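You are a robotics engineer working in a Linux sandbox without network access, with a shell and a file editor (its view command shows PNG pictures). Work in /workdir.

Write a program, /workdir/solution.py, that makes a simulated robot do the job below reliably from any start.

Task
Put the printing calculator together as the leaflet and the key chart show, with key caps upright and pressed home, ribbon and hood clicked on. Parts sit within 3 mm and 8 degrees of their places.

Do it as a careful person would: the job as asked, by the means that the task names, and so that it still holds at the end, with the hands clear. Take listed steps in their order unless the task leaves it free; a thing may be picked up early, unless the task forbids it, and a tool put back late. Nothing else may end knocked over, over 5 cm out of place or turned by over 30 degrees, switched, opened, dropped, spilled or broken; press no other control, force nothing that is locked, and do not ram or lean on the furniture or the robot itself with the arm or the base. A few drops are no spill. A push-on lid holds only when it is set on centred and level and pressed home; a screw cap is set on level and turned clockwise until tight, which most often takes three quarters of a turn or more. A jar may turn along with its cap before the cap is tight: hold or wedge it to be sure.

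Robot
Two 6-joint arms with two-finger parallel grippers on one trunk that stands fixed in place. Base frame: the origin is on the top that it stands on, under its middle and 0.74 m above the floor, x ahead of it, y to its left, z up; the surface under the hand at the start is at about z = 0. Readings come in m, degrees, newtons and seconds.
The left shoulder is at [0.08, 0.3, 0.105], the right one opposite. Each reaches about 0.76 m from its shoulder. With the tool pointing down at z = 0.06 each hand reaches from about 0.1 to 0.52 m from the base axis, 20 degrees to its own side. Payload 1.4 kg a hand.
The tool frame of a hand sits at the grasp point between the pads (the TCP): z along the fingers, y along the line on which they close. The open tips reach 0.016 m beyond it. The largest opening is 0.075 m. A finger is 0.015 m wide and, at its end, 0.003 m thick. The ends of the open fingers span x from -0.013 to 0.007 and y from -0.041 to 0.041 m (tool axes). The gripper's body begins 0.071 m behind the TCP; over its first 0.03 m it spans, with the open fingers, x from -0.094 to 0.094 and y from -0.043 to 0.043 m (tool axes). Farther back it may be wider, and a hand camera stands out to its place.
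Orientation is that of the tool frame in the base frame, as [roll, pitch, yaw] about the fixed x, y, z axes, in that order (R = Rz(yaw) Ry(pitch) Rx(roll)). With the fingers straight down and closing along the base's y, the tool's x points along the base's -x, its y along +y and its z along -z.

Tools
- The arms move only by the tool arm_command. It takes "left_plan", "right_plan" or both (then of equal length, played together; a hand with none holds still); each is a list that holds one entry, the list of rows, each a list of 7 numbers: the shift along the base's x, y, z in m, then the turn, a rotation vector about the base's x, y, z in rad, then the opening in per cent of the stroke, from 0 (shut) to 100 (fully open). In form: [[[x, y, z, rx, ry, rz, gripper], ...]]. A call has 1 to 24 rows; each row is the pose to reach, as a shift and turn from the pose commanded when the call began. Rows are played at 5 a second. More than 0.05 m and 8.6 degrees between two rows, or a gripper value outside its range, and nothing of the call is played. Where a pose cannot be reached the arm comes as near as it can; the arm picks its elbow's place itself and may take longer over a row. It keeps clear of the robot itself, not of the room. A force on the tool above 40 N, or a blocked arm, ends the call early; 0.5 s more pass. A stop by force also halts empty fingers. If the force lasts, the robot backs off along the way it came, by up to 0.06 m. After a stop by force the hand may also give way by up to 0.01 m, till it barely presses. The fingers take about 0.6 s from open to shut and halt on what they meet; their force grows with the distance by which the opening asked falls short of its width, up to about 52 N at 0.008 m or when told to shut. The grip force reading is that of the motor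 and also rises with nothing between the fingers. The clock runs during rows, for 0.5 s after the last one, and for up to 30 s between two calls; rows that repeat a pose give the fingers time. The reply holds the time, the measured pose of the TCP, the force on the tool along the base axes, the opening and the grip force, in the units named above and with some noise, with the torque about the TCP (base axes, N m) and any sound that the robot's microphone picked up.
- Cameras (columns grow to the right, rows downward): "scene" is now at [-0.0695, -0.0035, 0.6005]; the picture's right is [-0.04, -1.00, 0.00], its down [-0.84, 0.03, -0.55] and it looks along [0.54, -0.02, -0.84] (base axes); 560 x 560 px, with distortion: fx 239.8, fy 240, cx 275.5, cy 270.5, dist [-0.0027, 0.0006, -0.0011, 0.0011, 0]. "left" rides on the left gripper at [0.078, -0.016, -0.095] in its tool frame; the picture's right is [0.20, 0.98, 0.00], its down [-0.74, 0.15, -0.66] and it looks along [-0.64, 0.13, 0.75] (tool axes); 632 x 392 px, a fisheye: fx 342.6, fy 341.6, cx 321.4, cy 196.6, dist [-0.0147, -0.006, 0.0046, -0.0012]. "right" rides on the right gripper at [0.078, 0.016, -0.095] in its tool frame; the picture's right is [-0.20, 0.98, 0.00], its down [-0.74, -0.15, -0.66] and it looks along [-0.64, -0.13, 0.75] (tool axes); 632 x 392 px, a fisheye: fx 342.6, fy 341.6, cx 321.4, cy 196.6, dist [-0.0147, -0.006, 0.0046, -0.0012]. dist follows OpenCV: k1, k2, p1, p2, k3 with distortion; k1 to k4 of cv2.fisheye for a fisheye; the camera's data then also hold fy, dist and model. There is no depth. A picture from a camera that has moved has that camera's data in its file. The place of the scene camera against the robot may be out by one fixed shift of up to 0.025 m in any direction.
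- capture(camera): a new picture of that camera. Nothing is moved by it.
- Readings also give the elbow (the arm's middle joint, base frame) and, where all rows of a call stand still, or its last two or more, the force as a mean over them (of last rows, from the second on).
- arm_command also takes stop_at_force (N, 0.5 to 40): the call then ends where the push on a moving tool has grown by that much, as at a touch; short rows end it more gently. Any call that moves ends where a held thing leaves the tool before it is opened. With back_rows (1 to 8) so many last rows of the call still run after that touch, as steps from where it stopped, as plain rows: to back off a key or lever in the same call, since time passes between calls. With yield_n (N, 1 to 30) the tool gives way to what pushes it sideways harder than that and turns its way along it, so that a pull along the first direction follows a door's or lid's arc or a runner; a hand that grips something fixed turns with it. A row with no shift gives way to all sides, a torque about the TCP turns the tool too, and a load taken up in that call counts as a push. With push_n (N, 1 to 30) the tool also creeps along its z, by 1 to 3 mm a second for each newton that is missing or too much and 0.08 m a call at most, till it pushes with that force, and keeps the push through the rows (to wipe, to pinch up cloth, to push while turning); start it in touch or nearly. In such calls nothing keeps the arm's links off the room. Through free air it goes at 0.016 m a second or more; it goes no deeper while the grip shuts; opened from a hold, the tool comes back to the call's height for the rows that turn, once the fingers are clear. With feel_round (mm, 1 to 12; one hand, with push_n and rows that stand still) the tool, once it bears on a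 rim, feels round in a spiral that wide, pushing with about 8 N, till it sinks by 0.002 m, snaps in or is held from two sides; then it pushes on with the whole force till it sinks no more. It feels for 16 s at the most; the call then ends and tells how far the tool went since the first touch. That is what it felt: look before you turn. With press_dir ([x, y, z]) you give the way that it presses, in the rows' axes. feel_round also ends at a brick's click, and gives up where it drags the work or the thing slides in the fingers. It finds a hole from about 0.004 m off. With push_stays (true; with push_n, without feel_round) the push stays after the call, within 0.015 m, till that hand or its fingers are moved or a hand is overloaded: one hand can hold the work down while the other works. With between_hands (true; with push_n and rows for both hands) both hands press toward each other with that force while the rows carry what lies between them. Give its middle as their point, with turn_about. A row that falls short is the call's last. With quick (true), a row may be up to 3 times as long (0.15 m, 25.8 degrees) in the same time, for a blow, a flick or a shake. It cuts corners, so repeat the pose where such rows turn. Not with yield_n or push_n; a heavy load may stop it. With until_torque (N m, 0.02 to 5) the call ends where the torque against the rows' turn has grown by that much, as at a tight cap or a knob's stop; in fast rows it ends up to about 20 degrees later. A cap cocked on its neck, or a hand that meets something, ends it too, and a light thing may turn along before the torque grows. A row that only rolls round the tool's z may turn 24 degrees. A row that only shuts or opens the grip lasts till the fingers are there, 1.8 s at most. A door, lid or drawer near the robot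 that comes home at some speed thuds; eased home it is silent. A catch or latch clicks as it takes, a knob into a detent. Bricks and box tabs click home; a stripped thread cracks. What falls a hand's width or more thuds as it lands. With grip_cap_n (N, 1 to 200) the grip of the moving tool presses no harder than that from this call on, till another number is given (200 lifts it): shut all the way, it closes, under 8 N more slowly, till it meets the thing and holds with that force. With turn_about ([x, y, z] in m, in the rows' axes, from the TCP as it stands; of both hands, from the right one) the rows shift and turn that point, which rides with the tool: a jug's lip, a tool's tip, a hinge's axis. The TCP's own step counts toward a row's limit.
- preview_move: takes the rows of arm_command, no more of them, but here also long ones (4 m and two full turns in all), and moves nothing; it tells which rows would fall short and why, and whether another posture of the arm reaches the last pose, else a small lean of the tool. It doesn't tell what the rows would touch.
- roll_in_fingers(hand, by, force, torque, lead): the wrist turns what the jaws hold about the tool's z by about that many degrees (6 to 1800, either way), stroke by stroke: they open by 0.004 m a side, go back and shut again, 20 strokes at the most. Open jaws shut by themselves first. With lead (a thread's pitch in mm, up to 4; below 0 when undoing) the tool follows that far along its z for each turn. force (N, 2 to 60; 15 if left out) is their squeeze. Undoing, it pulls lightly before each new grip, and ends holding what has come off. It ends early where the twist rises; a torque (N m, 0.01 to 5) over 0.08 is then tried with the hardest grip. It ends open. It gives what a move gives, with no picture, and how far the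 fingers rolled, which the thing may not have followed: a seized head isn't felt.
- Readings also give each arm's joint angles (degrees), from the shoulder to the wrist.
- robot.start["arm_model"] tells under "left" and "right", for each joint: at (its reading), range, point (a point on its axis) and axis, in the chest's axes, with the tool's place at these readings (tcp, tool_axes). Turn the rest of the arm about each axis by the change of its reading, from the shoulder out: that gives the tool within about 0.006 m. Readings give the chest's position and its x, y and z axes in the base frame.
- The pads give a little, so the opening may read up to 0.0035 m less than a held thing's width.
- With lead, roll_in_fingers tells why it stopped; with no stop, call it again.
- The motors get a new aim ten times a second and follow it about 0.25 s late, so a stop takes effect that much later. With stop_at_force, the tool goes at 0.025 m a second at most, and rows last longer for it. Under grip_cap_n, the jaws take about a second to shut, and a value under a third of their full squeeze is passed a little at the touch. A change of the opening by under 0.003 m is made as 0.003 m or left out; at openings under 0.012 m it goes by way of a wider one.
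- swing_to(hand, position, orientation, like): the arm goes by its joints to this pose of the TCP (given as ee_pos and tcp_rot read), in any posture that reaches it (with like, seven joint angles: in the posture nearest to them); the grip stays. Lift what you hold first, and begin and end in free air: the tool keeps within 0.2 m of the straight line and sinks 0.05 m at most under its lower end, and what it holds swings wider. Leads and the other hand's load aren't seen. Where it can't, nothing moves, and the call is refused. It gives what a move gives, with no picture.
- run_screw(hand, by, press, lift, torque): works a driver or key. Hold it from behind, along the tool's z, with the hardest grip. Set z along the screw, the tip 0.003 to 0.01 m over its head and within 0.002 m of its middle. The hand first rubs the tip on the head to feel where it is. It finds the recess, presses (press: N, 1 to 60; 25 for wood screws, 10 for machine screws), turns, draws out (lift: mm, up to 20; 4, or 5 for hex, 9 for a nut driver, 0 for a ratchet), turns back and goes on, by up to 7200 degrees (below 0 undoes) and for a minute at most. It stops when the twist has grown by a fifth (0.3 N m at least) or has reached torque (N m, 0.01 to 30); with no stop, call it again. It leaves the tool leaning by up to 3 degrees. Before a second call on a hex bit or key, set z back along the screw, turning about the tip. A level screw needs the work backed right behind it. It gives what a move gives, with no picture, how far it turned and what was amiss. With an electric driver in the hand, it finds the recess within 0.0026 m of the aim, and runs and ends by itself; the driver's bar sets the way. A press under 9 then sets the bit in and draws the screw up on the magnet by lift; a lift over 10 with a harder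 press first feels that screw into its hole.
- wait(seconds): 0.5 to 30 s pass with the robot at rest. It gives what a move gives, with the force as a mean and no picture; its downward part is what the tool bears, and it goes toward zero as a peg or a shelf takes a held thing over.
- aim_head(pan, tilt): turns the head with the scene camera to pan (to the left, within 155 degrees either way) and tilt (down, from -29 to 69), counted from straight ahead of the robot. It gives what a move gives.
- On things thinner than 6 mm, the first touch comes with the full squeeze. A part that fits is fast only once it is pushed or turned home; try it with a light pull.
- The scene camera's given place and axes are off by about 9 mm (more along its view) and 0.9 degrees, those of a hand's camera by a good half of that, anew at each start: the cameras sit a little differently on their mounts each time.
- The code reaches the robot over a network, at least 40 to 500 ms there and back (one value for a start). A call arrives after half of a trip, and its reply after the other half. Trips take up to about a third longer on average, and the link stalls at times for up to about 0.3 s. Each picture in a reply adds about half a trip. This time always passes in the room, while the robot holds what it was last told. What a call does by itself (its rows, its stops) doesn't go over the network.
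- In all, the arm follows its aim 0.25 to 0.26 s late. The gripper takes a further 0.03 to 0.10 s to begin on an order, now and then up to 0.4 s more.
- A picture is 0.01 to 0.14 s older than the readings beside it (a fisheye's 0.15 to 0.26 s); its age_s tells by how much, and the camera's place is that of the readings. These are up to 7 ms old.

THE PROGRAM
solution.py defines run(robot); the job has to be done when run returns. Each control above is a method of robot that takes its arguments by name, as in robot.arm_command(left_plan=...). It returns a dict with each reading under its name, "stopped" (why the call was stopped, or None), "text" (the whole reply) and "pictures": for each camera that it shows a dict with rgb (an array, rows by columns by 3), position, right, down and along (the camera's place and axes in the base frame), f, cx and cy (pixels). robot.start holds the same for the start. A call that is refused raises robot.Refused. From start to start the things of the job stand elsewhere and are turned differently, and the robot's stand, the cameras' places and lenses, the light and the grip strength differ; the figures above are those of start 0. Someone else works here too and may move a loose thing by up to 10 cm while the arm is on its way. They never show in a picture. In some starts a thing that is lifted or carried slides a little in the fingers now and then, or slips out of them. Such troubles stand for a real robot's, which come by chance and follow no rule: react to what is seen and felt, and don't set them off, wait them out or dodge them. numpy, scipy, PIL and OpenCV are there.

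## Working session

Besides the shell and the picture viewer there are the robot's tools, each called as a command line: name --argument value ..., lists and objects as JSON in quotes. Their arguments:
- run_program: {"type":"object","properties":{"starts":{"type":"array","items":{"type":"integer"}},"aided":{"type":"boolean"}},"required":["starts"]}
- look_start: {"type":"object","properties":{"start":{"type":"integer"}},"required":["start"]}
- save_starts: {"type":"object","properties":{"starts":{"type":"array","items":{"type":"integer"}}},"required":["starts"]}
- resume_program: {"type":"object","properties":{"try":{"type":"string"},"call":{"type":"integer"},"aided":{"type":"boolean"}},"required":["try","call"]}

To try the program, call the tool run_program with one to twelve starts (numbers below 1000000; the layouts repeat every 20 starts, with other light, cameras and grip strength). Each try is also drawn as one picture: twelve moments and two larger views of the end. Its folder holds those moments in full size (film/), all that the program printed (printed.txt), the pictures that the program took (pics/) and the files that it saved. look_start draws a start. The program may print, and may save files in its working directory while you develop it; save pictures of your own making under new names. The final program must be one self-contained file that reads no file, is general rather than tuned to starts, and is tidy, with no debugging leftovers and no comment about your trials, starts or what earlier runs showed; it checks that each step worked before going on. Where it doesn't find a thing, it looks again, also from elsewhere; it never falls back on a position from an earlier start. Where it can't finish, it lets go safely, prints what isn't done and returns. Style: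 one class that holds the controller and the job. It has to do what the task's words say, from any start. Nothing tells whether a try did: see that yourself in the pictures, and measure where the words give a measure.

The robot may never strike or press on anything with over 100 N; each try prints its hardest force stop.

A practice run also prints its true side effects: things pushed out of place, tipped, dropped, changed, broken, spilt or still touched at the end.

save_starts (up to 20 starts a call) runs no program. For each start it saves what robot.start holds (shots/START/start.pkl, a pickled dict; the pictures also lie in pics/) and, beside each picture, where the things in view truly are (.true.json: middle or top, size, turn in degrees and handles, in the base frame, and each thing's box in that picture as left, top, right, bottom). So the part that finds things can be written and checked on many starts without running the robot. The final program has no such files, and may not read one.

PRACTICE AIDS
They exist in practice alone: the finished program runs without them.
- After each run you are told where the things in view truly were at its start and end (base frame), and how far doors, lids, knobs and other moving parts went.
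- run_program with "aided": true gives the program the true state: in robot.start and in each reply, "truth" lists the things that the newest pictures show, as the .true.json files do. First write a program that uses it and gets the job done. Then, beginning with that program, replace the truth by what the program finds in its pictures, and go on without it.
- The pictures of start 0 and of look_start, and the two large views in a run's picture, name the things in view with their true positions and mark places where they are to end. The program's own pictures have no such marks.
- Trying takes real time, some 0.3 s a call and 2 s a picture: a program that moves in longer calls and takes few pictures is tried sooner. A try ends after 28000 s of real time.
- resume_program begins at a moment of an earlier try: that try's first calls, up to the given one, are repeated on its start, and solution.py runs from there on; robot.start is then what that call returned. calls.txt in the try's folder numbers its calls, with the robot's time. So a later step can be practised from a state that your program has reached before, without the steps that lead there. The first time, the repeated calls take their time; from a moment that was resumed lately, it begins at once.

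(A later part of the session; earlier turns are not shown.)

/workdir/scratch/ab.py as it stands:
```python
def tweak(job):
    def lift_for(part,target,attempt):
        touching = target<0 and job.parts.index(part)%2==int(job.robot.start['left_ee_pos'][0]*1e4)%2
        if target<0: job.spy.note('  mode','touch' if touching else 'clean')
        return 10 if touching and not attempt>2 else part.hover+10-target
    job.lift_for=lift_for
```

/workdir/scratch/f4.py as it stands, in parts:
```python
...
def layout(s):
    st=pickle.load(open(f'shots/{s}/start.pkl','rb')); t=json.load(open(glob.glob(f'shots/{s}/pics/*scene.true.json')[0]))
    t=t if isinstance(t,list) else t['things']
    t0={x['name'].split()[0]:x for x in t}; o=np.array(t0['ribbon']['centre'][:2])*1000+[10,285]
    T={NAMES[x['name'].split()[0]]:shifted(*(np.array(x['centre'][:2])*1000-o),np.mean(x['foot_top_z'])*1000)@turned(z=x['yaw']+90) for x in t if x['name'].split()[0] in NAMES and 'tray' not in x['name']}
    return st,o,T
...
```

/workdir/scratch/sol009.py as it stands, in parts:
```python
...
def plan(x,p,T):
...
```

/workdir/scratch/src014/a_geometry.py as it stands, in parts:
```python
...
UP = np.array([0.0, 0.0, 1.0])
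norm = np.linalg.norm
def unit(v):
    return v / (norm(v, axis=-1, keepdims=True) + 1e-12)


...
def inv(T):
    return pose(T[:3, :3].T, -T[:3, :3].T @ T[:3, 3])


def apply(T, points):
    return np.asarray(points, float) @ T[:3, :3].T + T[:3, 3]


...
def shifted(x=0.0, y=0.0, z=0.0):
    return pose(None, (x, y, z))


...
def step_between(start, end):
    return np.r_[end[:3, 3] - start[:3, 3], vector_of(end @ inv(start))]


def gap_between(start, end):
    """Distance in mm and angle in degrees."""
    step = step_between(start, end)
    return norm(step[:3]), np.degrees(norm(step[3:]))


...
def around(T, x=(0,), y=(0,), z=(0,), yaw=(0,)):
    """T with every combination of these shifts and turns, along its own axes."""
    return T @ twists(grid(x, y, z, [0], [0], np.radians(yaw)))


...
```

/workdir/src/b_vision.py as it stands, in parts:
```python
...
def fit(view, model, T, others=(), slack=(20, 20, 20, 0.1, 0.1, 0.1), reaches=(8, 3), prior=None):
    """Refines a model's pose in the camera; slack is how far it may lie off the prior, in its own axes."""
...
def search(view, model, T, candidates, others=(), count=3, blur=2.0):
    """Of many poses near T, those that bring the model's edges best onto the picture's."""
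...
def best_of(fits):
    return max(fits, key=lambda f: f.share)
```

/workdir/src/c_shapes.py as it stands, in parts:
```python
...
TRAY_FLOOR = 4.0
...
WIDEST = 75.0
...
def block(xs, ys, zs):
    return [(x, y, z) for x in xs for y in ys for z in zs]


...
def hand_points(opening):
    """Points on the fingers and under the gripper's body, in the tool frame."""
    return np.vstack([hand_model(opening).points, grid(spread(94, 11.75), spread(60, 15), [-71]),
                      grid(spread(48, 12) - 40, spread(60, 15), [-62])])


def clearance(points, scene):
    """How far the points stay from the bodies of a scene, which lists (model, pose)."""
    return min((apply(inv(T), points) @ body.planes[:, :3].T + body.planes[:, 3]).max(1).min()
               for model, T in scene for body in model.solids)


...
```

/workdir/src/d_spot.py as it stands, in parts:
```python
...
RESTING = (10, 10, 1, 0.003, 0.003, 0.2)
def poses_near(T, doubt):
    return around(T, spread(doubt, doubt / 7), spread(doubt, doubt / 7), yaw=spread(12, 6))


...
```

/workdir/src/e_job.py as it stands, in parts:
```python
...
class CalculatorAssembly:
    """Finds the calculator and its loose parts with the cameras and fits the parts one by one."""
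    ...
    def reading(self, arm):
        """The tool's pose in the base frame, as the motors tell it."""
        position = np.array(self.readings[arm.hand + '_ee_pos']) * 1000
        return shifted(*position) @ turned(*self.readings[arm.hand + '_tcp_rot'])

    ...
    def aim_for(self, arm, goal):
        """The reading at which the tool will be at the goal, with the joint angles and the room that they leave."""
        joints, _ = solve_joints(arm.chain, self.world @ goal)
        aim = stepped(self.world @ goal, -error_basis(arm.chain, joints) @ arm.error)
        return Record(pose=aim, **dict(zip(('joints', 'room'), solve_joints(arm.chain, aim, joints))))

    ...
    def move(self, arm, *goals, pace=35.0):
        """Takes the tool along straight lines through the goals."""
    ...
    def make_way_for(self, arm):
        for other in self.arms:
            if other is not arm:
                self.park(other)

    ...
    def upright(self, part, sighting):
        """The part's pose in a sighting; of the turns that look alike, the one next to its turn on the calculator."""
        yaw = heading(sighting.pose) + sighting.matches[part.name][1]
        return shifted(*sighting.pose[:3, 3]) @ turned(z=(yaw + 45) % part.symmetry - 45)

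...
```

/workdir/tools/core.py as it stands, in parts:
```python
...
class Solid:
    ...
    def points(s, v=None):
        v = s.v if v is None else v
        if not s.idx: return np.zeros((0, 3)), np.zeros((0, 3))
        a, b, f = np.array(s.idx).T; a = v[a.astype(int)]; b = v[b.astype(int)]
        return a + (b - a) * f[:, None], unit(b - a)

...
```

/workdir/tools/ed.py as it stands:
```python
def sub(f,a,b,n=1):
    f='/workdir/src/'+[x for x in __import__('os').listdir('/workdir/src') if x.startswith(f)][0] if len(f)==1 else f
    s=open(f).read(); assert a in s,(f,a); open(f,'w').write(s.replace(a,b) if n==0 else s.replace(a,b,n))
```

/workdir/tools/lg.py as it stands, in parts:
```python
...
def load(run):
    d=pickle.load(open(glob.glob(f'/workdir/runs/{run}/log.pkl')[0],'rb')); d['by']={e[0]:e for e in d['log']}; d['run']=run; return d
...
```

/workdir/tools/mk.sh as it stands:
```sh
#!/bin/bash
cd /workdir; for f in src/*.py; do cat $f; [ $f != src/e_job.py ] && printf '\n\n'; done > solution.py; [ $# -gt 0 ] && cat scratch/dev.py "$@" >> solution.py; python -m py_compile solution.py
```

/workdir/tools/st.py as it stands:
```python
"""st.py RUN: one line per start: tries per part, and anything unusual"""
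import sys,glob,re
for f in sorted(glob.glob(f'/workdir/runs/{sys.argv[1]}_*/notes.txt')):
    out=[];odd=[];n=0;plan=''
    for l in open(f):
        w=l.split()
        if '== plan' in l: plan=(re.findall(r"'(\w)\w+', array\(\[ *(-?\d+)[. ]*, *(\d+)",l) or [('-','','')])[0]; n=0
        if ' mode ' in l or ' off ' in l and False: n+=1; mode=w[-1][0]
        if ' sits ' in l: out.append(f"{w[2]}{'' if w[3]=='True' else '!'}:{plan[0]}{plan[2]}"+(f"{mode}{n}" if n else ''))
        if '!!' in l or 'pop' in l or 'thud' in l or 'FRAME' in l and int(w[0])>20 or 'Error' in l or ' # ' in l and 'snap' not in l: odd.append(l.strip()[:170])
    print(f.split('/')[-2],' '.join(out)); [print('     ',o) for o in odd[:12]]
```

run_program --starts '[2]' --aided true

```text
start 2: the program ran to its end; ended at 51 s after 194 calls; force stops 0; side effects: none; picture: runs/016_start2/film.png
truly, at the start (base frame, m): paper roll middle [0.29, -0.185, 0.028], turned -90.0 degrees; zero key cap middle [0.178, 0.229, 0.011], turned -100.0 degrees; one key cap middle [0.296, 0.225, 0.011], turned -93.0 degrees; two key cap middle [0.205, -0.17, 0.011], turned 6.0 degrees; three key cap middle [0.354, 0.163, 0.011], turned -96.0 degrees; four key cap middle [0.236, 0.227, 0.011], turned -179.0 degrees; five key cap middle [0.357, 0.283, 0.011], turned -99.0 degrees; six key cap middle [0.205, -0.29, 0.011], turned -90.0 degrees; seven key cap middle [0.294, 0.165, 0.011], turned 5.0 degrees; eight key cap middle [0.205, -0.23, 0.011], turned -93.0 degrees; nine key cap middle [0.297, 0.285, 0.011], turned -178.0 degrees; total key cap middle [0.234, 0.167, 0.011], turned -98.0 degrees; plus key cap middle [0.355, 0.223, 0.011], turned -91.0 degrees; minus key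 cap middle [0.237, 0.287, 0.011], turned 6.0 degrees; ribbon cassette middle [0.29, -0.285, 0.012], turned -90.0 degrees; printer hood middle [0.373, -0.23, 0.016], turned -90.0 degrees
truly, at the end (base frame, m): paper roll middle [0.29, -0.185, 0.028], turned -90.0 degrees; zero key cap middle [0.178, 0.229, 0.011], turned -100.0 degrees; one key cap middle [0.296, 0.225, 0.011], turned -93.0 degrees; two key cap middle [0.205, -0.17, 0.011], turned 6.0 degrees; three key cap middle [0.354, 0.163, 0.011], turned -96.0 degrees; four key cap middle [0.236, 0.227, 0.011], turned -179.0 degrees; five key cap middle [0.357, 0.283, 0.011], turned -99.0 degrees; six key cap middle [0.205, -0.29, 0.011], turned -90.0 degrees; seven key cap middle [0.294, 0.165, 0.011], turned 5.0 degrees; eight key cap middle [0.205, -0.23, 0.011], turned -93.0 degrees; nine key cap middle [0.297, 0.285, 0.011], turned -178.0 degrees; total key cap middle [0.234, 0.167, 0.011], turned -98.0 degrees; plus key cap middle [0.355, 0.223, 0.011], turned -91.0 degrees; minus key cap middle [0.237, 0.287, 0.011], turned 6.0 degrees; ribbon cassette middle [0.29, -0.285, 0.012], turned -90.0 degrees; printer hood middle [0.373, -0.23, 0.016], turned -90.0 degrees
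dict_keys(['stopped', 'text', 'right hand would fall short', 'truth', 'pictures'])
right hand would fall short: row 2 (row 2: the arm would meet the robot's body; short by 0.042 m and 0.0 degrees; no clear posture reaches the last pose from here; it does with the tool turned by [-15.0, 0.0, 0.0] degrees about the base axes) None
every row is in reach
0 0 ['BBBBB...', '........', '........']
0 20 ['BBBBBB..', 'B.......', '........']
90 0 ['BBB.....', 'BB......', 'B.......']
-90 0 ['BBB.....', 'BBB.....', 'xxxx....']
90 30 ['BBB.....', 'BB......', 'B.......']
90 -30 ['BB......', 'BB......', '........']
-90 30 ['BBB.....', 'xxxxxxxx', '........']
45 0 ['BBB.....', 'BBBB....', 'BB......']
calls 0 pictures 0 cpu 0 clock 0.0
```

```bash
cd /workdir && cp -r src scratch/src015 && python - <<'EOF'
import sys; sys.path.insert(0,'tools')
from ed import sub
sub('c','''    return min((apply(inv(T), points) @ body.planes[:, :3].T + body.planes[:, 3]).max(1).min()
               for model, T in scene for body in model.solids)
''','''    def distances(local, body):
        beyond_faces = (local @ body.planes[:, :3].T + body.planes[:, 3]).max(1)
        return np.maximum(beyond_faces, norm(local - body.centre, axis=1) - body.radius)

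    return min(distances(apply(inv(T), points), body).min() for model, T in scene for body in model.solids)
''')
sub('c',"floor = block((-900, 900), (-900, 900), (-50, TRAY_FLOOR))","floor = block((-900, 900), (-900, 900), (-50, 0))")
sub('c',"the trays' floor, and the boards","the table, and the boards")
sub('d','''              for T in around(guess, yaw=(-30, 0, 30) if part.half[0] == part.half[1] else (0,))]
    return best_of(fit(view, part.model, T, view.hiding, RESTING, (4, 3)) for T in starts)''','''              for T in around(guess, yaw=(-30, 0, 30) if part.half[0] == part.half[1] else (0,))]
    starts += search(view, part.model, guess, poses_near(guess, doubt / 3), view.hiding, 1, 1.5)
    return best_of(fit(view, part.model, T, view.hiding, RESTING, (4, 3)) for T in starts)''')
sub('e','''    def plan_grasp(self, part, source):
        """The arm and the grasp that suit best both where the part lies and its seat; or None."""''','''    def is_clear(self, arm, goal):
        """Whether the arm gets down to the goal without meeting the robot's own body."""
        self.make_way_for(arm)
        inward = 6 * unit(apply(inv(self.world), arm.chain.points[0]) - goal[:3, 3]) * [1, 1, 0]
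        path = [self.aim_for(arm, shifted(*shift) @ goal).pose for shift in (60 * UP, inward)]
        rows = self.rows(arm, [step_between(self.reading(arm), T) for T in path])
        return 'row 2' not in self.robot.preview_move(**rows)['text']

    def plan_grasp(self, part, source):
        """The arm and the grasp that suit best both where the part lies and its seat; or None."""''')
sub('e','''    def command(self, arm, steps, **options):
        """Plays steps from the pose last commanded, and attends to what is heard and felt meanwhile."""
        rows = [[*map(float, step[:3] / 1000), *map(float, step[3:]), arm.grip / WIDEST * 100] for step in steps]
        self.readings = self.robot.arm_command(**{arm.hand + '_plan': [rows]}, **options)
''','''    def rows(self, arm, steps):
        rows = [[*map(float, step[:3] / 1000), *map(float, step[3:]), arm.grip / WIDEST * 100] for step in steps]
        return {arm.hand + '_plan': [rows]}

    def command(self, arm, steps, **options):
        """Plays steps from the pose last commanded, and attends to what is heard and felt meanwhile."""
        self.readings = self.robot.arm_command(**self.rows(arm, steps), **options)
''')
sub('e','''                merit = min(room, 10) + 3 * min(free, 2.5) - awkward + 2 * (arm.side * source[1, 3] > 0)
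''','''                merit = min(room, 10) + 2 * min(free, 6) - awkward + 2 * (arm.side * source[1, 3] > 0)
                merit -= 4 * sum(hand == arm.hand and gap_between(grasp, T)[1] < 5 for hand, T in part.tried)
''')
sub('e','''        return max(plans, key=lambda plan: plan.merit, default=None)
''','''        plans.sort(key=lambda plan: -plan.merit)
        return next((plan for plan in plans if self.is_clear(plan.arm, source @ plan.grasp)), None)
''')
sub('e','''            self.make_way_for(hold.arm)
            hold.arm.grip''','''            hold.arm.grip''')
sub('e','''        arm, source = hold.arm, hold.source
        self.move(arm, shifted(z=2''','''        arm, source = hold.arm, hold.source
        part.tried.append((arm.hand, hold.grasp))
        self.move(arm, shifted(z=2''')
sub('c',"shadowed=True), fitted=False,","shadowed=True), fitted=False, tried=[],")
EOF
cat scratch/f4.py | head -40
```

```text
import sys; sys.path.insert(0,'/workdir/tools')
from lg import *
import json
def layout(s):
    st=pickle.load(open(f'shots/{s}/start.pkl','rb')); t=json.load(open(glob.glob(f'shots/{s}/pics/*scene.true.json')[0]))
    t=t if isinstance(t,list) else t['things']
    t0={x['name'].split()[0]:x for x in t}; o=np.array(t0['ribbon']['centre'][:2])*1000+[10,285]
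    T={NAMES[x['name'].split()[0]]:shifted(*(np.array(x['centre'][:2])*1000-o),np.mean(x['foot_top_z'])*1000)@turned(z=x['yaw']+90) for x in t if x['name'].split()[0] in NAMES and 'tray' not in x['name']}
    return st,o,T
if __name__=='__main__':
  seen=set()
  for s in range(20):
    st,o,T=layout(s)
    if tuple(np.round(o,-1)) in seen: continue
    seen.add(tuple(np.round(o,-1)))
    job=CalculatorAssembly(Record(start=st)); job.world=shifted(*o)
    print('start',s,o)
    for p in job.parts[1:3]:
        for arm in job.arms[1:]:
          for yaw in (90,-90,0):
            out=[]
            for lean in (0,10,20,30):
              for tilt in ((0,15,30) if p.name=='roll' and yaw else (0,)):
                g=turned(y=-tilt)@grasp_on(p,yaw,lean)
                out.append('%d/%d:%3d'%(lean,tilt,min(job.aim_for(arm,shifted(z=z)@X@g).room for X,z in ((T[p.name],0),(T[p.name],30+p.half[2]),(p.seat,0),(p.seat,p.hover+12)))))
            if yaw==90 or p.name=='roll' and yaw==0: print('  ',p.name,arm.hand,yaw,*out)
```

```bash
cd /workdir && tools/mk.sh scratch/e7.py scratch/ab.py && cat > scratch/f5.py <<'EOF'
import sys; sys.path.insert(0,'/workdir/scratch')
from f4 import *
for s in (0,1,2,3,6,14):
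    st,o,T=layout(s); job=CalculatorAssembly(Record(start=st)); job.world=shifted(*o); job.room=np.eye(4); job.is_clear=lambda *a:True
    out=[]; t=time.time()
    for p in job.parts:
        job.sightings=[Record(shape=q,pose=T[q.name],best=1) for q in job.parts if not q.fitted and q is not p]
        src=job.upright(p,Record(pose=T[p.name],matches={p.name:(1,0)}))
        h=job.plan_grasp(p,src); p.fitted=True
        out.append(f"{p.name}:{h.arm.hand[0]}{h.info[0]:.0f}/{h.info[1]:.0f}"+(f"/{h.info[2]:.0f}" if h.info[2] else '')+f"({h.info[3]:.0f},{h.info[4]:.1f})")
    print(s,o.round(),*out,round(time.time()-t))
EOF
python scratch/f5.py
```

```text
0 [350.   0.] ribbon:r0/10(10,6.0) hood:r90/20(19,10.0) roll:r90/20/12(19,7.2) 7:l-90/0(12,4.0) 8:r0/10(14,4.6) 9:l0/10(16,4.6) -:l0/10(10,5.6) 4:l0/10(25,7.0) 5:l0/0(13,4.0) 6:r0/0(12,4.0) +:l0/10(14,7.0) 1:l0/10(27,7.0) 2:r0/0(13,4.0) 3:l0/0(15,4.0) T:l0/10(18,7.0) 0:l0/20(25,7.0) 17
1 [350. -50.] ribbon:r0/10(17,6.0) hood:r90/10(12,10.0) roll:r90/10/12(13,7.0) 7:l-90/10(18,4.0) 8:r0/10(20,4.6) 9:l0/20(19,4.6) -:l-90/20(19,4.0) 4:l0/10(21,7.0) 5:l0/10(17,4.6) 6:r0/0(16,4.0) +:l0/20(15,7.0) 1:l0/10(23,7.0) 2:r0/0(18,4.0) 3:l0/10(17,4.6) T:l0/10(9,7.0) 0:l0/20(29,7.0) 17
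2 [300.   0.] ribbon:r0/10(16,6.0) hood:r90/10(14,10.0) roll:r90/10/12(14,7.0) 7:l-90/0(16,4.0) 8:r0/10(18,4.6) 9:l0/10(19,4.6) -:l0/10(14,5.6) 4:l0/10(26,7.0) 5:l0/0(17,4.0) 6:r0/0(16,4.0) +:l0/10(18,7.0) 1:l0/10(27,7.0) 2:r0/0(17,4.0) 3:l0/0(18,4.0) T:l0/10(20,7.0) 0:l0/20(21,7.0) 16
3 [350. 100.] ribbon:r0/30(17,6.0) hood:r90/30(23,10.0) roll:l-90/10/12(17,7.0) 7:l0/10(18,5.6) 8:l0/10(10,4.6) 9:l0/10(16,4.6) -:l0/10(22,5.6) 4:l0/10(26,7.0) 5:l0/0(19,4.0) 6:r0/20(17,4.6) +:l0/10(24,7.0) 1:l0/10(30,7.0) 2:r0/20(13,4.6) 3:l0/0(21,4.0) T:l0/10(27,7.0) 0:l0/20(25,7.0) 18
6 [350.  50.] ribbon:r0/20(15,6.0) hood:r90/20(13,10.0) roll:r90/30/12(27,6.5) 7:l0/10(15,5.6) 8:r0/20(17,4.6) 9:l0/10(20,4.6) -:l0/10(17,5.6) 4:l0/10(27,7.0) 5:l0/0(17,4.0) 6:r0/10(16,4.6) +:l0/10(21,7.0) 1:l0/10(29,7.0) 2:r0/10(15,4.6) 3:l0/0(19,4.0) T:l0/10(23,7.0) 0:l0/20(25,7.0) 17
14 [ 350. -100.] ribbon:r0/10(21,6.0) hood:r90/10(15,10.0) roll:r90/0/12(9,6.8) 7:r0/20(22,6.3) 8:r0/10(24,4.6) 9:l0/30(20,4.6) -:r0/30(23,7.0) 4:l0/10(15,7.0) 5:l0/10(9,4.6) 6:r0/0(19,4.0) +:l0/30(11,7.0) 1:l0/10(18,7.0) 2:r0/0(21,4.0) 3:l0/20(16,4.6) T:r0/10(13,7.0) 0:l0/20(23,7.0) 18
```

```bash
cd /workdir && python - <<'EOF'
import sys; sys.path.insert(0,'tools')
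from ed import sub
sub('e','''            free = min(clearance(apply(T @ grasp, hand_points(min(width + spare, WIDEST))), scene)
                       for T, spare in ((source, 24), (part.seat, 9)))
''','''            free = min(clearance(apply(T @ grasp, hand_points(min(width + spare, WIDEST))), scene) + bonus
                       for T, spare, bonus in ((source, 24, 0), (part.seat, 9, 2), (part.seat, -2, 0)))
''')
EOF
tools/mk.sh scratch/e7.py scratch/ab.py; python scratch/f5.py
```

```text
0 [350.   0.] ribbon:r0/10(10,6.0) hood:r90/20(19,5.0) roll:r90/0/24(12,5.8) 7:l-90/0(12,3.5) 8:r0/10(14,4.0) 9:l0/10(16,4.0) -:l0/10(10,4.0) 4:l0/10(25,4.0) 5:l0/10(22,4.0) 6:r0/10(22,4.0) +:l0/10(14,4.0) 1:l0/10(27,4.0) 2:r0/10(21,4.0) 3:l0/10(22,4.0) T:l0/10(18,4.0) 0:l0/20(25,7.0) 20
1 [350. -50.] ribbon:r0/10(17,6.0) hood:r90/10(12,5.0) roll:r90/10/12(13,9.0) 7:l-90/10(18,4.0) 8:r0/10(20,4.0) 9:l0/20(19,3.5) -:l-90/20(19,3.5) 4:l0/10(21,4.0) 5:l0/10(17,4.0) 6:r0/10(25,4.0) +:l0/20(15,3.5) 1:l0/10(23,4.0) 2:r0/10(25,4.0) 3:l0/10(17,4.0) T:l0/10(9,4.0) 0:l0/20(29,7.0) 19
2 [300.   0.] ribbon:r0/10(16,6.0) hood:r90/10(14,5.0) roll:r90/10/12(14,9.0) 7:l-90/0(16,3.5) 8:r0/10(18,4.0) 9:l0/10(19,4.0) -:l0/10(14,4.0) 4:l0/10(26,4.0) 5:l0/10(24,4.0) 6:r0/10(23,4.0) +:l0/10(18,4.0) 1:l0/10(27,4.0) 2:r0/10(23,4.0) 3:l0/10(24,4.0) T:l0/10(20,4.0) 0:l0/20(21,7.0) 19
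3 [350. 100.] ribbon:r0/30(17,6.0) hood:r90/30(23,5.0) roll:l-90/10/12(17,9.0) 7:l0/10(18,4.0) 8:l0/10(10,4.0) 9:l0/10(16,4.0) -:l0/10(22,4.0) 4:l0/10(26,4.0) 5:l0/10(28,4.0) 6:r0/20(17,3.5) +:l0/10(24,4.0) 1:l0/10(30,4.0) 2:r0/20(13,3.5) 3:l0/10(28,4.0) T:l0/10(27,4.0) 0:l0/20(25,7.0) 21
6 [350.  50.] ribbon:r0/20(15,6.0) hood:r90/20(13,5.0) roll:r90/10/24(16,6.2) 7:l0/10(15,4.0) 8:r0/20(17,3.5) 9:l0/10(20,4.0) -:l0/10(17,4.0) 4:l0/10(27,4.0) 5:l0/10(26,4.0) 6:r0/10(16,4.0) +:l0/10(21,4.0) 1:l0/10(29,4.0) 2:r0/10(15,4.0) 3:l0/10(26,4.0) T:l0/10(23,4.0) 0:l0/20(25,7.0) 20
14 [ 350. -100.] ribbon:r0/10(21,6.0) hood:r90/10(15,5.0) roll:r90/0/12(9,8.8) 7:l-90/10(11,4.0) 8:r0/10(24,4.0) 9:l0/30(20,3.5) -:r0/30(23,3.5) 4:l0/10(15,4.0) 5:l0/10(9,4.0) 6:r0/10(28,4.0) +:l0/30(11,3.5) 1:l0/10(18,4.0) 2:r0/10(26,4.0) 3:l0/20(16,3.5) T:r0/10(13,4.0) 0:l0/20(23,7.0) 18
```

run_program --starts '[2,3,4,6,7,8,9,14]' --aided true

```text
start 2: the program ran to its end; ended at 673 s after 248 calls; force stops 0; side effects: none; picture: runs/017_start2/film.png
truly, at the start (base frame, m): paper roll middle [0.29, -0.185, 0.028], turned -90.0 degrees; zero key cap middle [0.178, 0.229, 0.011], turned -100.0 degrees; one key cap middle [0.296, 0.225, 0.011], turned -93.0 degrees; two key cap middle [0.205, -0.17, 0.011], turned 6.0 degrees; three key cap middle [0.354, 0.163, 0.011], turned -96.0 degrees; four key cap middle [0.236, 0.227, 0.011], turned -179.0 degrees; five key cap middle [0.357, 0.283, 0.011], turned -99.0 degrees; six key cap middle [0.205, -0.29, 0.011], turned -90.0 degrees; seven key cap middle [0.294, 0.165, 0.011], turned 5.0 degrees; eight key cap middle [0.205, -0.23, 0.011], turned -93.0 degrees; nine key cap middle [0.297, 0.285, 0.011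], turned -178.0 degrees; total key cap middle [0.234, 0.167, 0.011], turned -98.0 degrees; plus key cap middle [0.355, 0.223, 0.011], turned -91.0 degrees; minus key cap middle [0.237, 0.287, 0.011], turned 6.0 degrees; ribbon cassette middle [0.29, -0.285, 0.012], turned -90.0 degrees; printer hood middle [0.373, -0.23, 0.016], turned -90.0 degrees
truly, at the end (base frame, m): paper roll middle [0.407, -0.002, 0.078], turned -90.0 degrees; zero key cap middle [0.178, 0.229, 0.011], turned -100.0 degrees; one key cap middle [0.296, 0.225, 0.011], turned -93.0 degrees; two key cap middle [0.205, -0.17, 0.011], turned 6.0 degrees; three key cap middle [0.354, 0.163, 0.011], turned -96.0 degrees; four key cap middle [0.236, 0.227, 0.011], turned -179.0 degrees; five key cap middle [0.357, 0.283, 0.011], turned -99.0 degrees; six key cap middle [0.205, -0.29, 0.011], turned -90.0 degrees; seven key cap middle [0.288, 0.052, 0.058], turned -90.0 degrees; eight key cap middle [0.288, 0.021, 0.058], turned -90.0 degrees; nine key cap middle [0.259, 0.232, 0.011], turned -180.0 degrees; total key cap middle [0.234, 0.167, 0.011], turned -98.0 degrees; plus key cap middle [0.355, 0.223, 0.011], turned -91.0 degrees; minus key cap middle [0.237, 0.287, 0.011], turned 6.0 degrees; printer hood middle [0.339, 0.0, 0.062], turned -90.0 degrees; hood tray middle [0.29, -0.23, 0.006], turned -90.0 degrees
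setback: roll is not to be seen between the fingers
setback: 9 is not to be found within reach
setback: the left hand fell short
setback: 9 is not to be found within reach
FAILED Setback('9 could not be fitted')
fitted ribbon hood roll 7 8
calls 248 pictures 95 cpu 235 clock 672.1

start 3: the program ran to its end; ended at 810 s after 383 calls; force stops 0; side effects: none; picture: runs/017_start3/film.png
truly, at the start (base frame, m): paper roll middle [0.34, -0.085, 0.028], turned -90.0 degrees; zero key cap middle [0.224, 0.333, 0.011], turned -98.0 degrees; one key cap middle [0.342, 0.334, 0.011], turned -91.0 degrees; two key cap middle [0.255, -0.07, 0.011], turned 6.0 degrees; three key cap middle [0.402, 0.274, 0.011], turned -94.0 degrees; four key cap middle [0.282, 0.333, 0.011], turned -177.0 degrees; five key cap middle [0.401, 0.394, 0.011], turned -97.0 degrees; six key cap middle [0.255, -0.19, 0.011], turned -90.0 degrees; seven key cap middle [0.342, 0.274, 0.011], turned 7.0 degrees; eight key cap middle [0.255, -0.13, 0.011], turned -93.0 degrees; nine key cap middle [0.341, 0.394, 0.011], turned -176.0 degrees; total key cap middle [0.282, 0.273, 0.011], turned -96.0 degrees; plus key cap middle [0.402, 0.334, 0.011], turned -89.0 degrees; minus key cap middle [0.281, 0.393, 0.011], turned 8.0 degrees; ribbon cassette middle [0.34, -0.185, 0.012], turned -90.0 degrees; printer hood middle [0.423, -0.13, 0.016], turned -90.0 degrees
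truly, at the end (base frame, m): paper roll middle [0.457, 0.1, 0.078], turned -90.0 degrees; zero key cap middle [0.224, 0.333, 0.011], turned -98.0 degrees; one key cap middle [0.276, 0.152, 0.046], turned -90.0 degrees; two key cap middle [0.276, 0.121, 0.046], turned -90.0 degrees; three key cap middle [0.276, 0.09, 0.046], turned -90.0 degrees; four key cap middle [0.307, 0.152, 0.052], turned -90.0 degrees; five key cap middle [0.307, 0.121, 0.052], turned -89.0 degrees; six key cap middle [0.307, 0.09, 0.052], turned -90.0 degrees; seven key cap middle [0.338, 0.152, 0.058], turned -91.0 degrees; eight key cap middle [0.338, 0.121, 0.058], turned -91.0 degrees; nine key cap middle [0.338, 0.09, 0.058], turned -90.0 degrees; total key cap middle [0.276, 0.05, 0.046], turned -90.0 degrees; plus key cap middle [0.307, 0.05, 0.052], turned -90.0 degrees; minus key cap middle [0.338, 0.05, 0.058], turned -90.0 degrees; printer hood middle [0.389, 0.1, 0.062], turned -90.0 degrees; key tray middle [0.322, 0.334, 0.006], turned -90.0 degrees
setback: the left hand fell short
setback: the left hand fell short
setback: the left hand fell short
FAILED Setback('0 could not be fitted')
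fitted ribbon hood roll 7 8 9 - 4 5 6 + 1 2 3 T
calls 383 pictures 119 cpu 124 clock 810.4

start 4: the program ran to its end; ended at 844 s after 366 calls; force stops 0; side effects: none; picture: runs/017_start4/film.png
truly, at the start (base frame, m): paper roll middle [0.34, -0.185, 0.028], turned -90.0 degrees; zero key cap middle [0.235, 0.236, 0.011], turned -95.0 degrees; one key cap middle [0.352, 0.241, 0.011], turned -88.0 degrees; two key cap middle [0.255, -0.17, 0.011], turned 6.0 degrees; three key cap middle [0.415, 0.184, 0.011], turned -91.0 degrees; four key cap middle [0.293, 0.238, 0.011], turned -174.0 degrees; five key cap middle [0.409, 0.304, 0.011], turned -94.0 degrees; six key cap middle [0.255, -0.29, 0.011], turned -90.0 degrees; seven key cap middle [0.355, 0.181, 0.011], turned 10.0 degrees; eight key cap middle [0.255, -0.23, 0.011], turned -93.0 degrees; nine key cap middle [0.35, 0.301, 0.011], turned -173.0 degrees; total key cap middle [0.295, 0.178, 0.011], turned -93.0 degrees; plus key cap middle [0.412, 0.244, 0.011], turned -86.0 degrees; minus key cap middle [0.29, 0.298, 0.011], turned 11.0 degrees; ribbon cassette middle [0.34, -0.285, 0.012], turned -90.0 degrees; printer hood middle [0.423, -0.23, 0.016], turned -90.0 degrees
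truly, at the end (base frame, m): paper roll middle [0.457, 0.002, 0.078], turned -91.0 degrees; zero key cap middle [0.245, 0.021, 0.04], turned -90.0 degrees; one key cap middle [0.276, 0.052, 0.046], turned -90.0 degrees; two key cap middle [0.276, 0.021, 0.046], turned -90.0 degrees; three key cap middle [0.276, -0.01, 0.046], turned -90.0 degrees; four key cap middle [0.307, 0.052, 0.052], turned -90.0 degrees; five key cap middle [0.307, 0.021, 0.052], turned -89.0 degrees; six key cap middle [0.307, -0.01, 0.052], turned -90.0 degrees; seven key cap middle [0.338, 0.052, 0.058], turned -90.0 degrees; eight key cap middle [0.338, 0.021, 0.058], turned -90.0 degrees; nine key cap middle [0.338, -0.01, 0.058], turned -90.0 degrees; total key cap middle [0.276, -0.05, 0.046], turned -89.0 degrees; plus key cap middle [0.307, -0.05, 0.052], turned -89.0 degrees; minus key cap middle [0.338, -0.05, 0.058], turned -90.0 degrees; printer hood middle [0.389, 0.0, 0.062], turned -90.0 degrees; key tray middle [0.332, 0.24, 0.006], turned -87.0 degrees
fitted ribbon hood roll 7 8 9 - 4 5 6 + 1 2 3 T 0
calls 366 pictures 120 cpu 124 clock 844.1

start 6: the program ran to its end; ended at 976 s after 404 calls; force stops 0; side effects: none; picture: runs/017_start6/film.png
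truly, at the start (base frame, m): paper roll middle [0.34, -0.135, 0.028], turned -90.0 degrees; zero key cap middle [0.23, 0.314, 0.011], turned -98.0 degrees; one key cap middle [0.348, 0.315, 0.011], turned -91.0 degrees; two key cap middle [0.255, -0.12, 0.011], turned 6.0 degrees; three key cap middle [0.408, 0.255, 0.011], turned -94.0 degrees; four key cap middle [0.288, 0.314, 0.011], turned -177.0 degrees; five key cap middle [0.408, 0.375, 0.011], turned -97.0 degrees; six key cap middle [0.255, -0.24, 0.011], turned -90.0 degrees; seven key cap middle [0.348, 0.255, 0.011], turned 7.0 degrees; eight key cap middle [0.255, -0.18, 0.011], turned -93.0 degrees; nine key cap middle [0.348, 0.375, 0.011], turned -176.0 degrees; total key cap middle [0.288, 0.254, 0.011], turned -96.0 degrees; plus key cap middle [0.408, 0.315, 0.011], turned -89.0 degrees; minus key cap middle [0.288, 0.374, 0.011], turned 8.0 degrees; ribbon cassette middle [0.34, -0.235, 0.012], turned -90.0 degrees; printer hood middle [0.423, -0.18, 0.016], turned -90.0 degrees
truly, at the end (base frame, m): paper roll middle [0.457, 0.049, 0.078], turned -90.0 degrees; zero key cap middle [0.23, 0.314, 0.011], turned -98.0 degrees; one key cap middle [0.276, 0.102, 0.046], turned -91.0 degrees; two key cap middle [0.276, 0.071, 0.046], turned -90.0 degrees; three key cap middle [0.276, 0.04, 0.046], turned -90.0 degrees; four key cap middle [0.307, 0.102, 0.052], turned -90.0 degrees; five key cap middle [0.307, 0.071, 0.052], turned -90.0 degrees; six key cap middle [0.307, 0.04, 0.052], turned -90.0 degrees; seven key cap middle [0.338, 0.102, 0.058], turned -90.0 degrees; eight key cap middle [0.338, 0.071, 0.058], turned -90.0 degrees; nine key cap middle [0.338, 0.04, 0.058], turned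 -90.0 degrees; total key cap middle [0.276, 0.0, 0.046], turned -90.0 degrees; plus key cap middle [0.307, 0.0, 0.052], turned -90.0 degrees; minus key cap middle [0.338, 0.0, 0.058], turned -90.0 degrees; printer hood middle [0.389, 0.05, 0.062], turned -90.0 degrees; key tray middle [0.328, 0.314, 0.006], turned -90.0 degrees
setback: ribbon does not go onto its mount
setback: the left hand fell short
setback: the left hand fell short
setback: the left hand fell short
FAILED Setback('0 could not be fitted')
fitted ribbon hood roll 7 8 9 - 4 5 6 + 1 2 3 T
calls 404 pictures 131 cpu 139 clock 976.1

start 7: the program ran to its end; ended at 570 s after 262 calls; force stops 0; side effects: none; picture: runs/017_start7/film.png
truly, at the start (base frame, m): paper roll middle [0.29, -0.185, 0.028], turned -90.0 degrees; zero key cap middle [0.178, 0.256, 0.011], turned -102.0 degrees; one key cap middle [0.296, 0.248, 0.011], turned -95.0 degrees; two key cap middle [0.205, -0.17, 0.011], turned 6.0 degrees; three key cap middle [0.351, 0.184, 0.011], turned -98.0 degrees; four key cap middle [0.236, 0.252, 0.011], turned 179.0 degrees; five key cap middle [0.36, 0.303, 0.011], turned -101.0 degrees; six key cap middle [0.205, -0.29, 0.011], turned -90.0 degrees; seven key cap middle [0.292, 0.188, 0.011], turned 3.0 degrees; eight key cap middle [0.205, -0.23, 0.011], turned -93.0 degrees; nine key cap middle [0.3, 0.308, 0.011], turned 180.0 degrees; total key cap middle [0.232, 0.192, 0.011], turned -100.0 degrees; plus key cap middle [0.356, 0.243, 0.011], turned -93.0 degrees; minus key cap middle [0.24, 0.312, 0.011], turned 4.0 degrees; ribbon cassette middle [0.29, -0.285, 0.012], turned -90.0 degrees; printer hood middle [0.373, -0.23, 0.016], turned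 -90.0 degrees
truly, at the end (base frame, m): paper roll middle [0.407, 0.002, 0.078], turned -90.0 degrees; zero key cap middle [0.178, 0.256, 0.011], turned -102.0 degrees; one key cap middle [0.296, 0.248, 0.011], turned -95.0 degrees; two key cap middle [0.205, -0.17, 0.011], turned 6.0 degrees; three key cap middle [0.352, 0.184, 0.011], turned -98.0 degrees; four key cap middle [0.257, 0.052, 0.052], turned -90.0 degrees; five key cap middle [0.257, 0.021, 0.052], turned -90.0 degrees; six key cap middle [0.205, -0.29, 0.011], turned -90.0 degrees; seven key cap middle [0.288, 0.052, 0.058], turned -91.0 degrees; eight key cap middle [0.288, 0.021, 0.058], turned -91.0 degrees; nine key cap middle [0.288, -0.01, 0.058], turned -90.0 degrees; total key cap middle [0.232, 0.192, 0.011], turned -100.0 degrees; plus key cap middle [0.356, 0.243, 0.011], turned -93.0 degrees; minus key cap middle [0.288, -0.05, 0.058], turned -90.0 degrees; printer hood middle [0.339, 0.0, 0.062], turned -90.0 degrees; hood tray middle [0.29, -0.23, 0.006], turned -90.0 degrees
setback: the right hand fell short
setback: the right hand fell short
setback: the right hand fell short
FAILED Setback('6 could not be fitted')
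fitted ribbon hood roll 7 8 9 - 4 5
calls 262 pictures 88 cpu 147 clock 569.7

start 8: the program ran to its end; ended at 1035 s after 428 calls; force stops 0; side effects: none; picture: runs/017_start8/film.png
truly, at the start (base frame, m): paper roll middle [0.34, -0.135, 0.028], turned -90.0 degrees; zero key cap middle [0.242, 0.28, 0.011], turned -98.0 degrees; one key cap middle [0.36, 0.28, 0.011], turned -91.0 degrees; two key cap middle [0.255, -0.12, 0.011], turned 6.0 degrees; three key cap middle [0.42, 0.22, 0.011], turned -94.0 degrees; four key cap middle [0.3, 0.28, 0.011], turned -177.0 degrees; five key cap middle [0.42, 0.34, 0.011], turned -97.0 degrees; six key cap middle [0.255, -0.24, 0.011], turned -90.0 degrees; seven key cap middle [0.36, 0.22, 0.011], turned 7.0 degrees; eight key cap middle [0.255, -0.18, 0.011], turned -93.0 degrees; nine key cap middle [0.36, 0.34, 0.011], turned -176.0 degrees; total key cap middle [0.3, 0.22, 0.011], turned -96.0 degrees; plus key cap middle [0.42, 0.28, 0.011], turned -89.0 degrees; minus key cap middle [0.3, 0.34, 0.011], turned 8.0 degrees; ribbon cassette middle [0.34, -0.235, 0.012], turned -90.0 degrees; printer hood middle [0.423, -0.18, 0.016], turned -90.0 degrees
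truly, at the end (base frame, m): paper roll middle [0.457, 0.049, 0.078], turned -90.0 degrees; zero key cap middle [0.242, 0.28, 0.011], turned -98.0 degrees; one key cap middle [0.276, 0.102, 0.046], turned -90.0 degrees; two key cap middle [0.276, 0.071, 0.046], turned -90.0 degrees; three key cap middle [0.276, 0.04, 0.046], turned -90.0 degrees; four key cap middle [0.307, 0.102, 0.052], turned -90.0 degrees; five key cap middle [0.307, 0.071, 0.052], turned -90.0 degrees; six key cap middle [0.307, 0.04, 0.052], turned -90.0 degrees; seven key cap middle [0.338, 0.102, 0.058], turned -90.0 degrees; eight key cap middle [0.338, 0.071, 0.058], turned -89.0 degrees; nine key cap middle [0.338, 0.04, 0.058], turned -90.0 degrees; total key cap middle [0.276, 0.0, 0.046], turned -89.0 degrees; plus key cap middle [0.307, 0.0, 0.052], turned -91.0 degrees; minus key cap middle [0.338, 0.0, 0.058], turned -90.0 degrees; printer hood middle [0.389, 0.05, 0.062], turned -90.0 degrees; key tray middle [0.34, 0.28, 0.006], turned -90.0 degrees
setback: 2 does not go onto its mount
setback: the left hand fell short
setback: the left hand fell short
setback: the left hand fell short
FAILED Setback('0 could not be fitted')
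fitted ribbon hood roll 7 8 9 - 4 5 6 + 1 2 3 T
calls 428 pictures 133 cpu 139 clock 1034.8

start 9: the program ran to its end; ended at 958 s after 427 calls; force stops 0; side effects: none; picture: runs/017_start9/film.png
truly, at the start (base frame, m): paper roll middle [0.34, -0.085, 0.028], turned -90.0 degrees; zero key cap middle [0.227, 0.347, 0.011], turned -98.0 degrees; one key cap middle [0.345, 0.347, 0.011], turned -91.0 degrees; two key cap middle [0.255, -0.07, 0.011], turned 6.0 degrees; three key cap middle [0.405, 0.288, 0.011], turned -94.0 degrees; four key cap middle [0.285, 0.347, 0.011], turned -177.0 degrees; five key cap middle [0.405, 0.408, 0.011], turned -97.0 degrees; six key cap middle [0.255, -0.19, 0.011], turned -90.0 degrees; seven key cap middle [0.345, 0.287, 0.011], turned 7.0 degrees; eight key cap middle [0.255, -0.13, 0.011], turned -93.0 degrees; nine key cap middle [0.345, 0.407, 0.011], turned -176.0 degrees; total key cap middle [0.285, 0.287, 0.011], turned -96.0 degrees; plus key cap middle [0.405, 0.348, 0.011], turned -89.0 degrees; minus key cap middle [0.285, 0.407, 0.011], turned 8.0 degrees; ribbon cassette middle [0.34, -0.185, 0.012], turned -90.0 degrees; printer hood middle [0.423, -0.13, 0.016], turned -90.0 degrees
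truly, at the end (base frame, m): paper roll middle [0.457, 0.1, 0.078], turned -91.0 degrees; zero key cap middle [0.227, 0.347, 0.011], turned -98.0 degrees; one key cap middle [0.276, 0.152, 0.046], turned -90.0 degrees; two key cap middle [0.276, 0.121, 0.046], turned -90.0 degrees; three key cap middle [0.276, 0.09, 0.046], turned -90.0 degrees; four key cap middle [0.307, 0.152, 0.052], turned -90.0 degrees; five key cap middle [0.307, 0.121, 0.052], turned -89.0 degrees; six key cap middle [0.307, 0.09, 0.052], turned -90.0 degrees; seven key cap middle [0.338, 0.152, 0.058], turned -90.0 degrees; eight key cap middle [0.338, 0.121, 0.058], turned -89.0 degrees; nine key cap middle [0.338, 0.09, 0.058], turned -90.0 degrees; total key cap middle [0.276, 0.05, 0.046], turned -90.0 degrees; plus key cap middle [0.307, 0.05, 0.052], turned -90.0 degrees; minus key cap middle [0.338, 0.05, 0.058], turned -90.0 degrees; printer hood middle [0.389, 0.1, 0.062], turned -90.0 degrees; key tray middle [0.325, 0.347, 0.006], turned -90.0 degrees
setback: ribbon does not go onto its mount
setback: the left hand fell short
setback: the left hand fell short
setback: the left hand fell short
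FAILED Setback('0 could not be fitted')
fitted ribbon hood roll 7 8 9 - 4 5 6 + 1 2 3 T
calls 427 pictures 142 cpu 140 clock 957.6

start 14: the program ran to its end; ended at 782 s after 372 calls; force stops 0; side effects: none; picture: runs/017_start14/film.png
truly, at the start (base frame, m): paper roll middle [0.34, -0.285, 0.028], turned -90.0 degrees; zero key cap middle [0.241, 0.156, 0.011], turned -98.0 degrees; one key cap middle [0.359, 0.156, 0.011], turned -91.0 degrees; two key cap middle [0.255, -0.27, 0.011], turned 6.0 degrees; three key cap middle [0.42, 0.096, 0.011], turned -94.0 degrees; four key cap middle [0.299, 0.156, 0.011], turned -177.0 degrees; five key cap middle [0.419, 0.216, 0.011], turned -97.0 degrees; six key cap middle [0.255, -0.39, 0.011], turned -90.0 degrees; seven key cap middle [0.36, 0.096, 0.011], turned 7.0 degrees; eight key cap middle [0.255, -0.33, 0.011], turned -93.0 degrees; nine key cap middle [0.359, 0.216, 0.011], turned -176.0 degrees; total key cap middle [0.3, 0.096, 0.011], turned -96.0 degrees; plus key cap middle [0.419, 0.156, 0.011], turned -89.0 degrees; minus key cap middle [0.299, 0.216, 0.011], turned 8.0 degrees; ribbon cassette middle [0.34, -0.385, 0.012], turned -90.0 degrees; printer hood middle [0.423, -0.33, 0.016], turned -90.0 degrees
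truly, at the end (base frame, m): paper roll middle [0.457, -0.1, 0.078], turned -90.0 degrees; zero key cap middle [0.245, -0.079, 0.04], turned -91.0 degrees; one key cap middle [0.276, -0.048, 0.046], turned -91.0 degrees; two key cap middle [0.276, -0.079, 0.046], turned -90.0 degrees; three key cap middle [0.276, -0.11, 0.046], turned -90.0 degrees; four key cap middle [0.307, -0.048, 0.052], turned -90.0 degrees; five key cap middle [0.307, -0.079, 0.052], turned -89.0 degrees; six key cap middle [0.307, -0.11, 0.052], turned -90.0 degrees; seven key cap middle [0.338, -0.048, 0.058], turned -90.0 degrees; eight key cap middle [0.338, -0.079, 0.058], turned -90.0 degrees; nine key cap middle [0.338, -0.11, 0.058], turned -90.0 degrees; total key cap middle [0.276, -0.15, 0.046], turned -90.0 degrees; plus key cap middle [0.307, -0.15, 0.052], turned -90.0 degrees; minus key cap middle [0.338, -0.15, 0.058], turned -90.0 degrees; printer hood middle [0.389, -0.1, 0.062], turned -90.0 degrees; hood tray middle [0.34, -0.33, 0.006], turned -90.0 degrees
setback: - does not lie between the fingers
fitted ribbon hood roll 7 8 9 - 4 5 6 + 1 2 3 T 0
calls 372 pictures 119 cpu 146 clock 782.2
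```

```bash
cd /workdir && sed -i 's/\[:170\]/[:260]/' tools/st.py; python tools/st.py 017 | sed 's/ hand out of reach, approached as far as the arm can//; s/arm_command None//' | grep -v 'fell short'; for s in 3 7; do python - <<EOF
import pickle
d=pickle.load(open('runs/017_start$s/log.pkl','rb'))
for e in d['log'][-16:-6]:
    if e[1]=='preview_move': print(e[0],e[3]['text'][:200])
EOF
done
```

```text
017_start14 ribbon:r10c1 hood:r10t1 roll:r10 7:l10t1 8:r10c1 9:l30t1 -:l30c1 4:l10t1 5:l10c1 6:r10t1 +:l30c1 1:l10t1 2:r10c1 3:l20t2 T:r10c2 0:l20t1
      154 !! pick_up - does not lie between the fingers
017_start2 ribbon:r10t1 hood:r10c1 roll:r0 7:l0c1 8:r10t1
      96 !! watch roll is not to be seen between the fingers
      96 !! set_on roll is not to be seen between the fingers
      201 !! pick_up 9 is not to be found within reach
      215    #  ["left: row 10 (row 10: the arm would meet the robot's body; short by 0.026 m and 1.0 degrees)"]
      248 !! pick_up 9 is not to be found within reach
017_start3 ribbon:r30t9 hood:r30c2 roll:l10 7:l10c1 8:r30t4 9:l10c2 -:l10t1 4:l10c1 5:l10t1 6:r10c1 +:l10t1 1:l10c1 2:r20t1 3:l10c1 T:l10t1
      375    #  ["left: row 13 (row 13: the arm would meet the robot's body; short by 0.007 m and 0.0 degrees)"]
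      379    #  ["left: row 6 (row 6: the arm would meet the robot's body; short by 0.006 m and 0.0 degrees)"]
      383    #  ["left: row 6 (row 6: the arm would meet the robot's body; short by 0.006 m and 0.0 degrees)"]
017_start4 ribbon:r20t1 hood:r20c1 roll:r20 7:l0c1 8:r10t1 9:l10c1 -:l20t1 4:l10c1 5:l10t1 6:r10c2 +:l10t1 1:l10c1 2:r10t1 3:l10c1 T:l10t1 0:l20c1
017_start6 ribbon:r30c2 hood:r20t1 roll:r10 7:l10t2 8:r20c1 9:l10t2 -:l10c2 4:l10t2 5:l10c1 6:r10t1 +:l10c1 1:l10t1 2:r10c2 3:l10t1 T:l10c2
      77 !! set_on ribbon does not go onto its mount
      396    #  ["left: row 14 (row 14: the arm would meet the robot's body; short by 0.027 m and 0.0 degrees)"]
      400    #  ["left: row 6 (row 6: the arm would meet the robot's body; short by 0.005 m and 0.0 degrees)"]
      404    #  ["left: row 6 (row 6: the arm would meet the robot's body; short by 0.006 m and 0.0 degrees)"]
017_start7 ribbon:r10t2 hood:r10c1 roll:r10 7:l0c1 8:r10t1 9:l10c1 -:l10t2 4:l10c1 5:l10t1
      218    #  ["right: row 8 (row 8: the arm would meet the robot's body; short by 0.005 m and 0.0 degrees)"]
      240    #  ["right: row 5 (row 5: the arm would meet the robot's body; short by 0.008 m and 0.0 degrees)"]
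      262    #  ["right: row 5 (row 5: the arm would meet the robot's body; short by 0.006 m and 0.0 degrees)"]
017_start8 ribbon:r20t3 hood:r20c1 roll:r10 7:l10c1 8:r20t3 9:l10c2 -:l10t1 4:l10c1 5:l10t2 6:r10c2 +:l10t1 1:l10c1 2:r20t2 3:l10c1 T:l10t1
      343 !! set_on 2 does not go onto its mount
      416    #  ["left: row 14 (row 14: the arm would meet the robot's body; short by 0.027 m and 0.0 degrees)"]
      422    #  ["left: row 7 (row 7: the arm would meet the robot's body; short by 0.004 m and 0.0 degrees)"]
      428    #  ["left: row 7 (row 7: the arm would meet the robot's body; short by 0.008 m and 0.0 degrees)"]
017_start9 ribbon:r30c1 hood:r30t1 roll:l10 7:l10t1 8:r30c7 9:l10t2 -:l10c1 4:l10t1 5:l10c1 6:r10t1 +:l10c2 1:l10t1 2:r20c1 3:l10t1 T:l10c1
      72 !! set_on ribbon does not go onto its mount
      415    #  ["left: row 14 (row 14: the arm would meet the robot's body; short by 0.018 m and 0.0 degrees)"]
      421    #  ["left: row 8 (row 8: the arm would meet the robot's body; short by 0.018 m and 0.0 degrees)"]
      427    #  ["left: row 8 (row 8: the arm would meet the robot's body; short by 0.021 m and 0.0 degrees)"]
373 left hand would fall short: row 2 (row 2: the arm would meet the robot's body; short by 0.044 m and 0.0 degrees; no clear posture reaches the last pose from here; it does with the tool turned by [-15.
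374 left hand would fall short: row 1, 2 (row 1: the arm would meet the robot's body; short by 0.053 m and 2.0 degrees; no clear posture reaches the last pose from here; it does with the tool turned by [-
```

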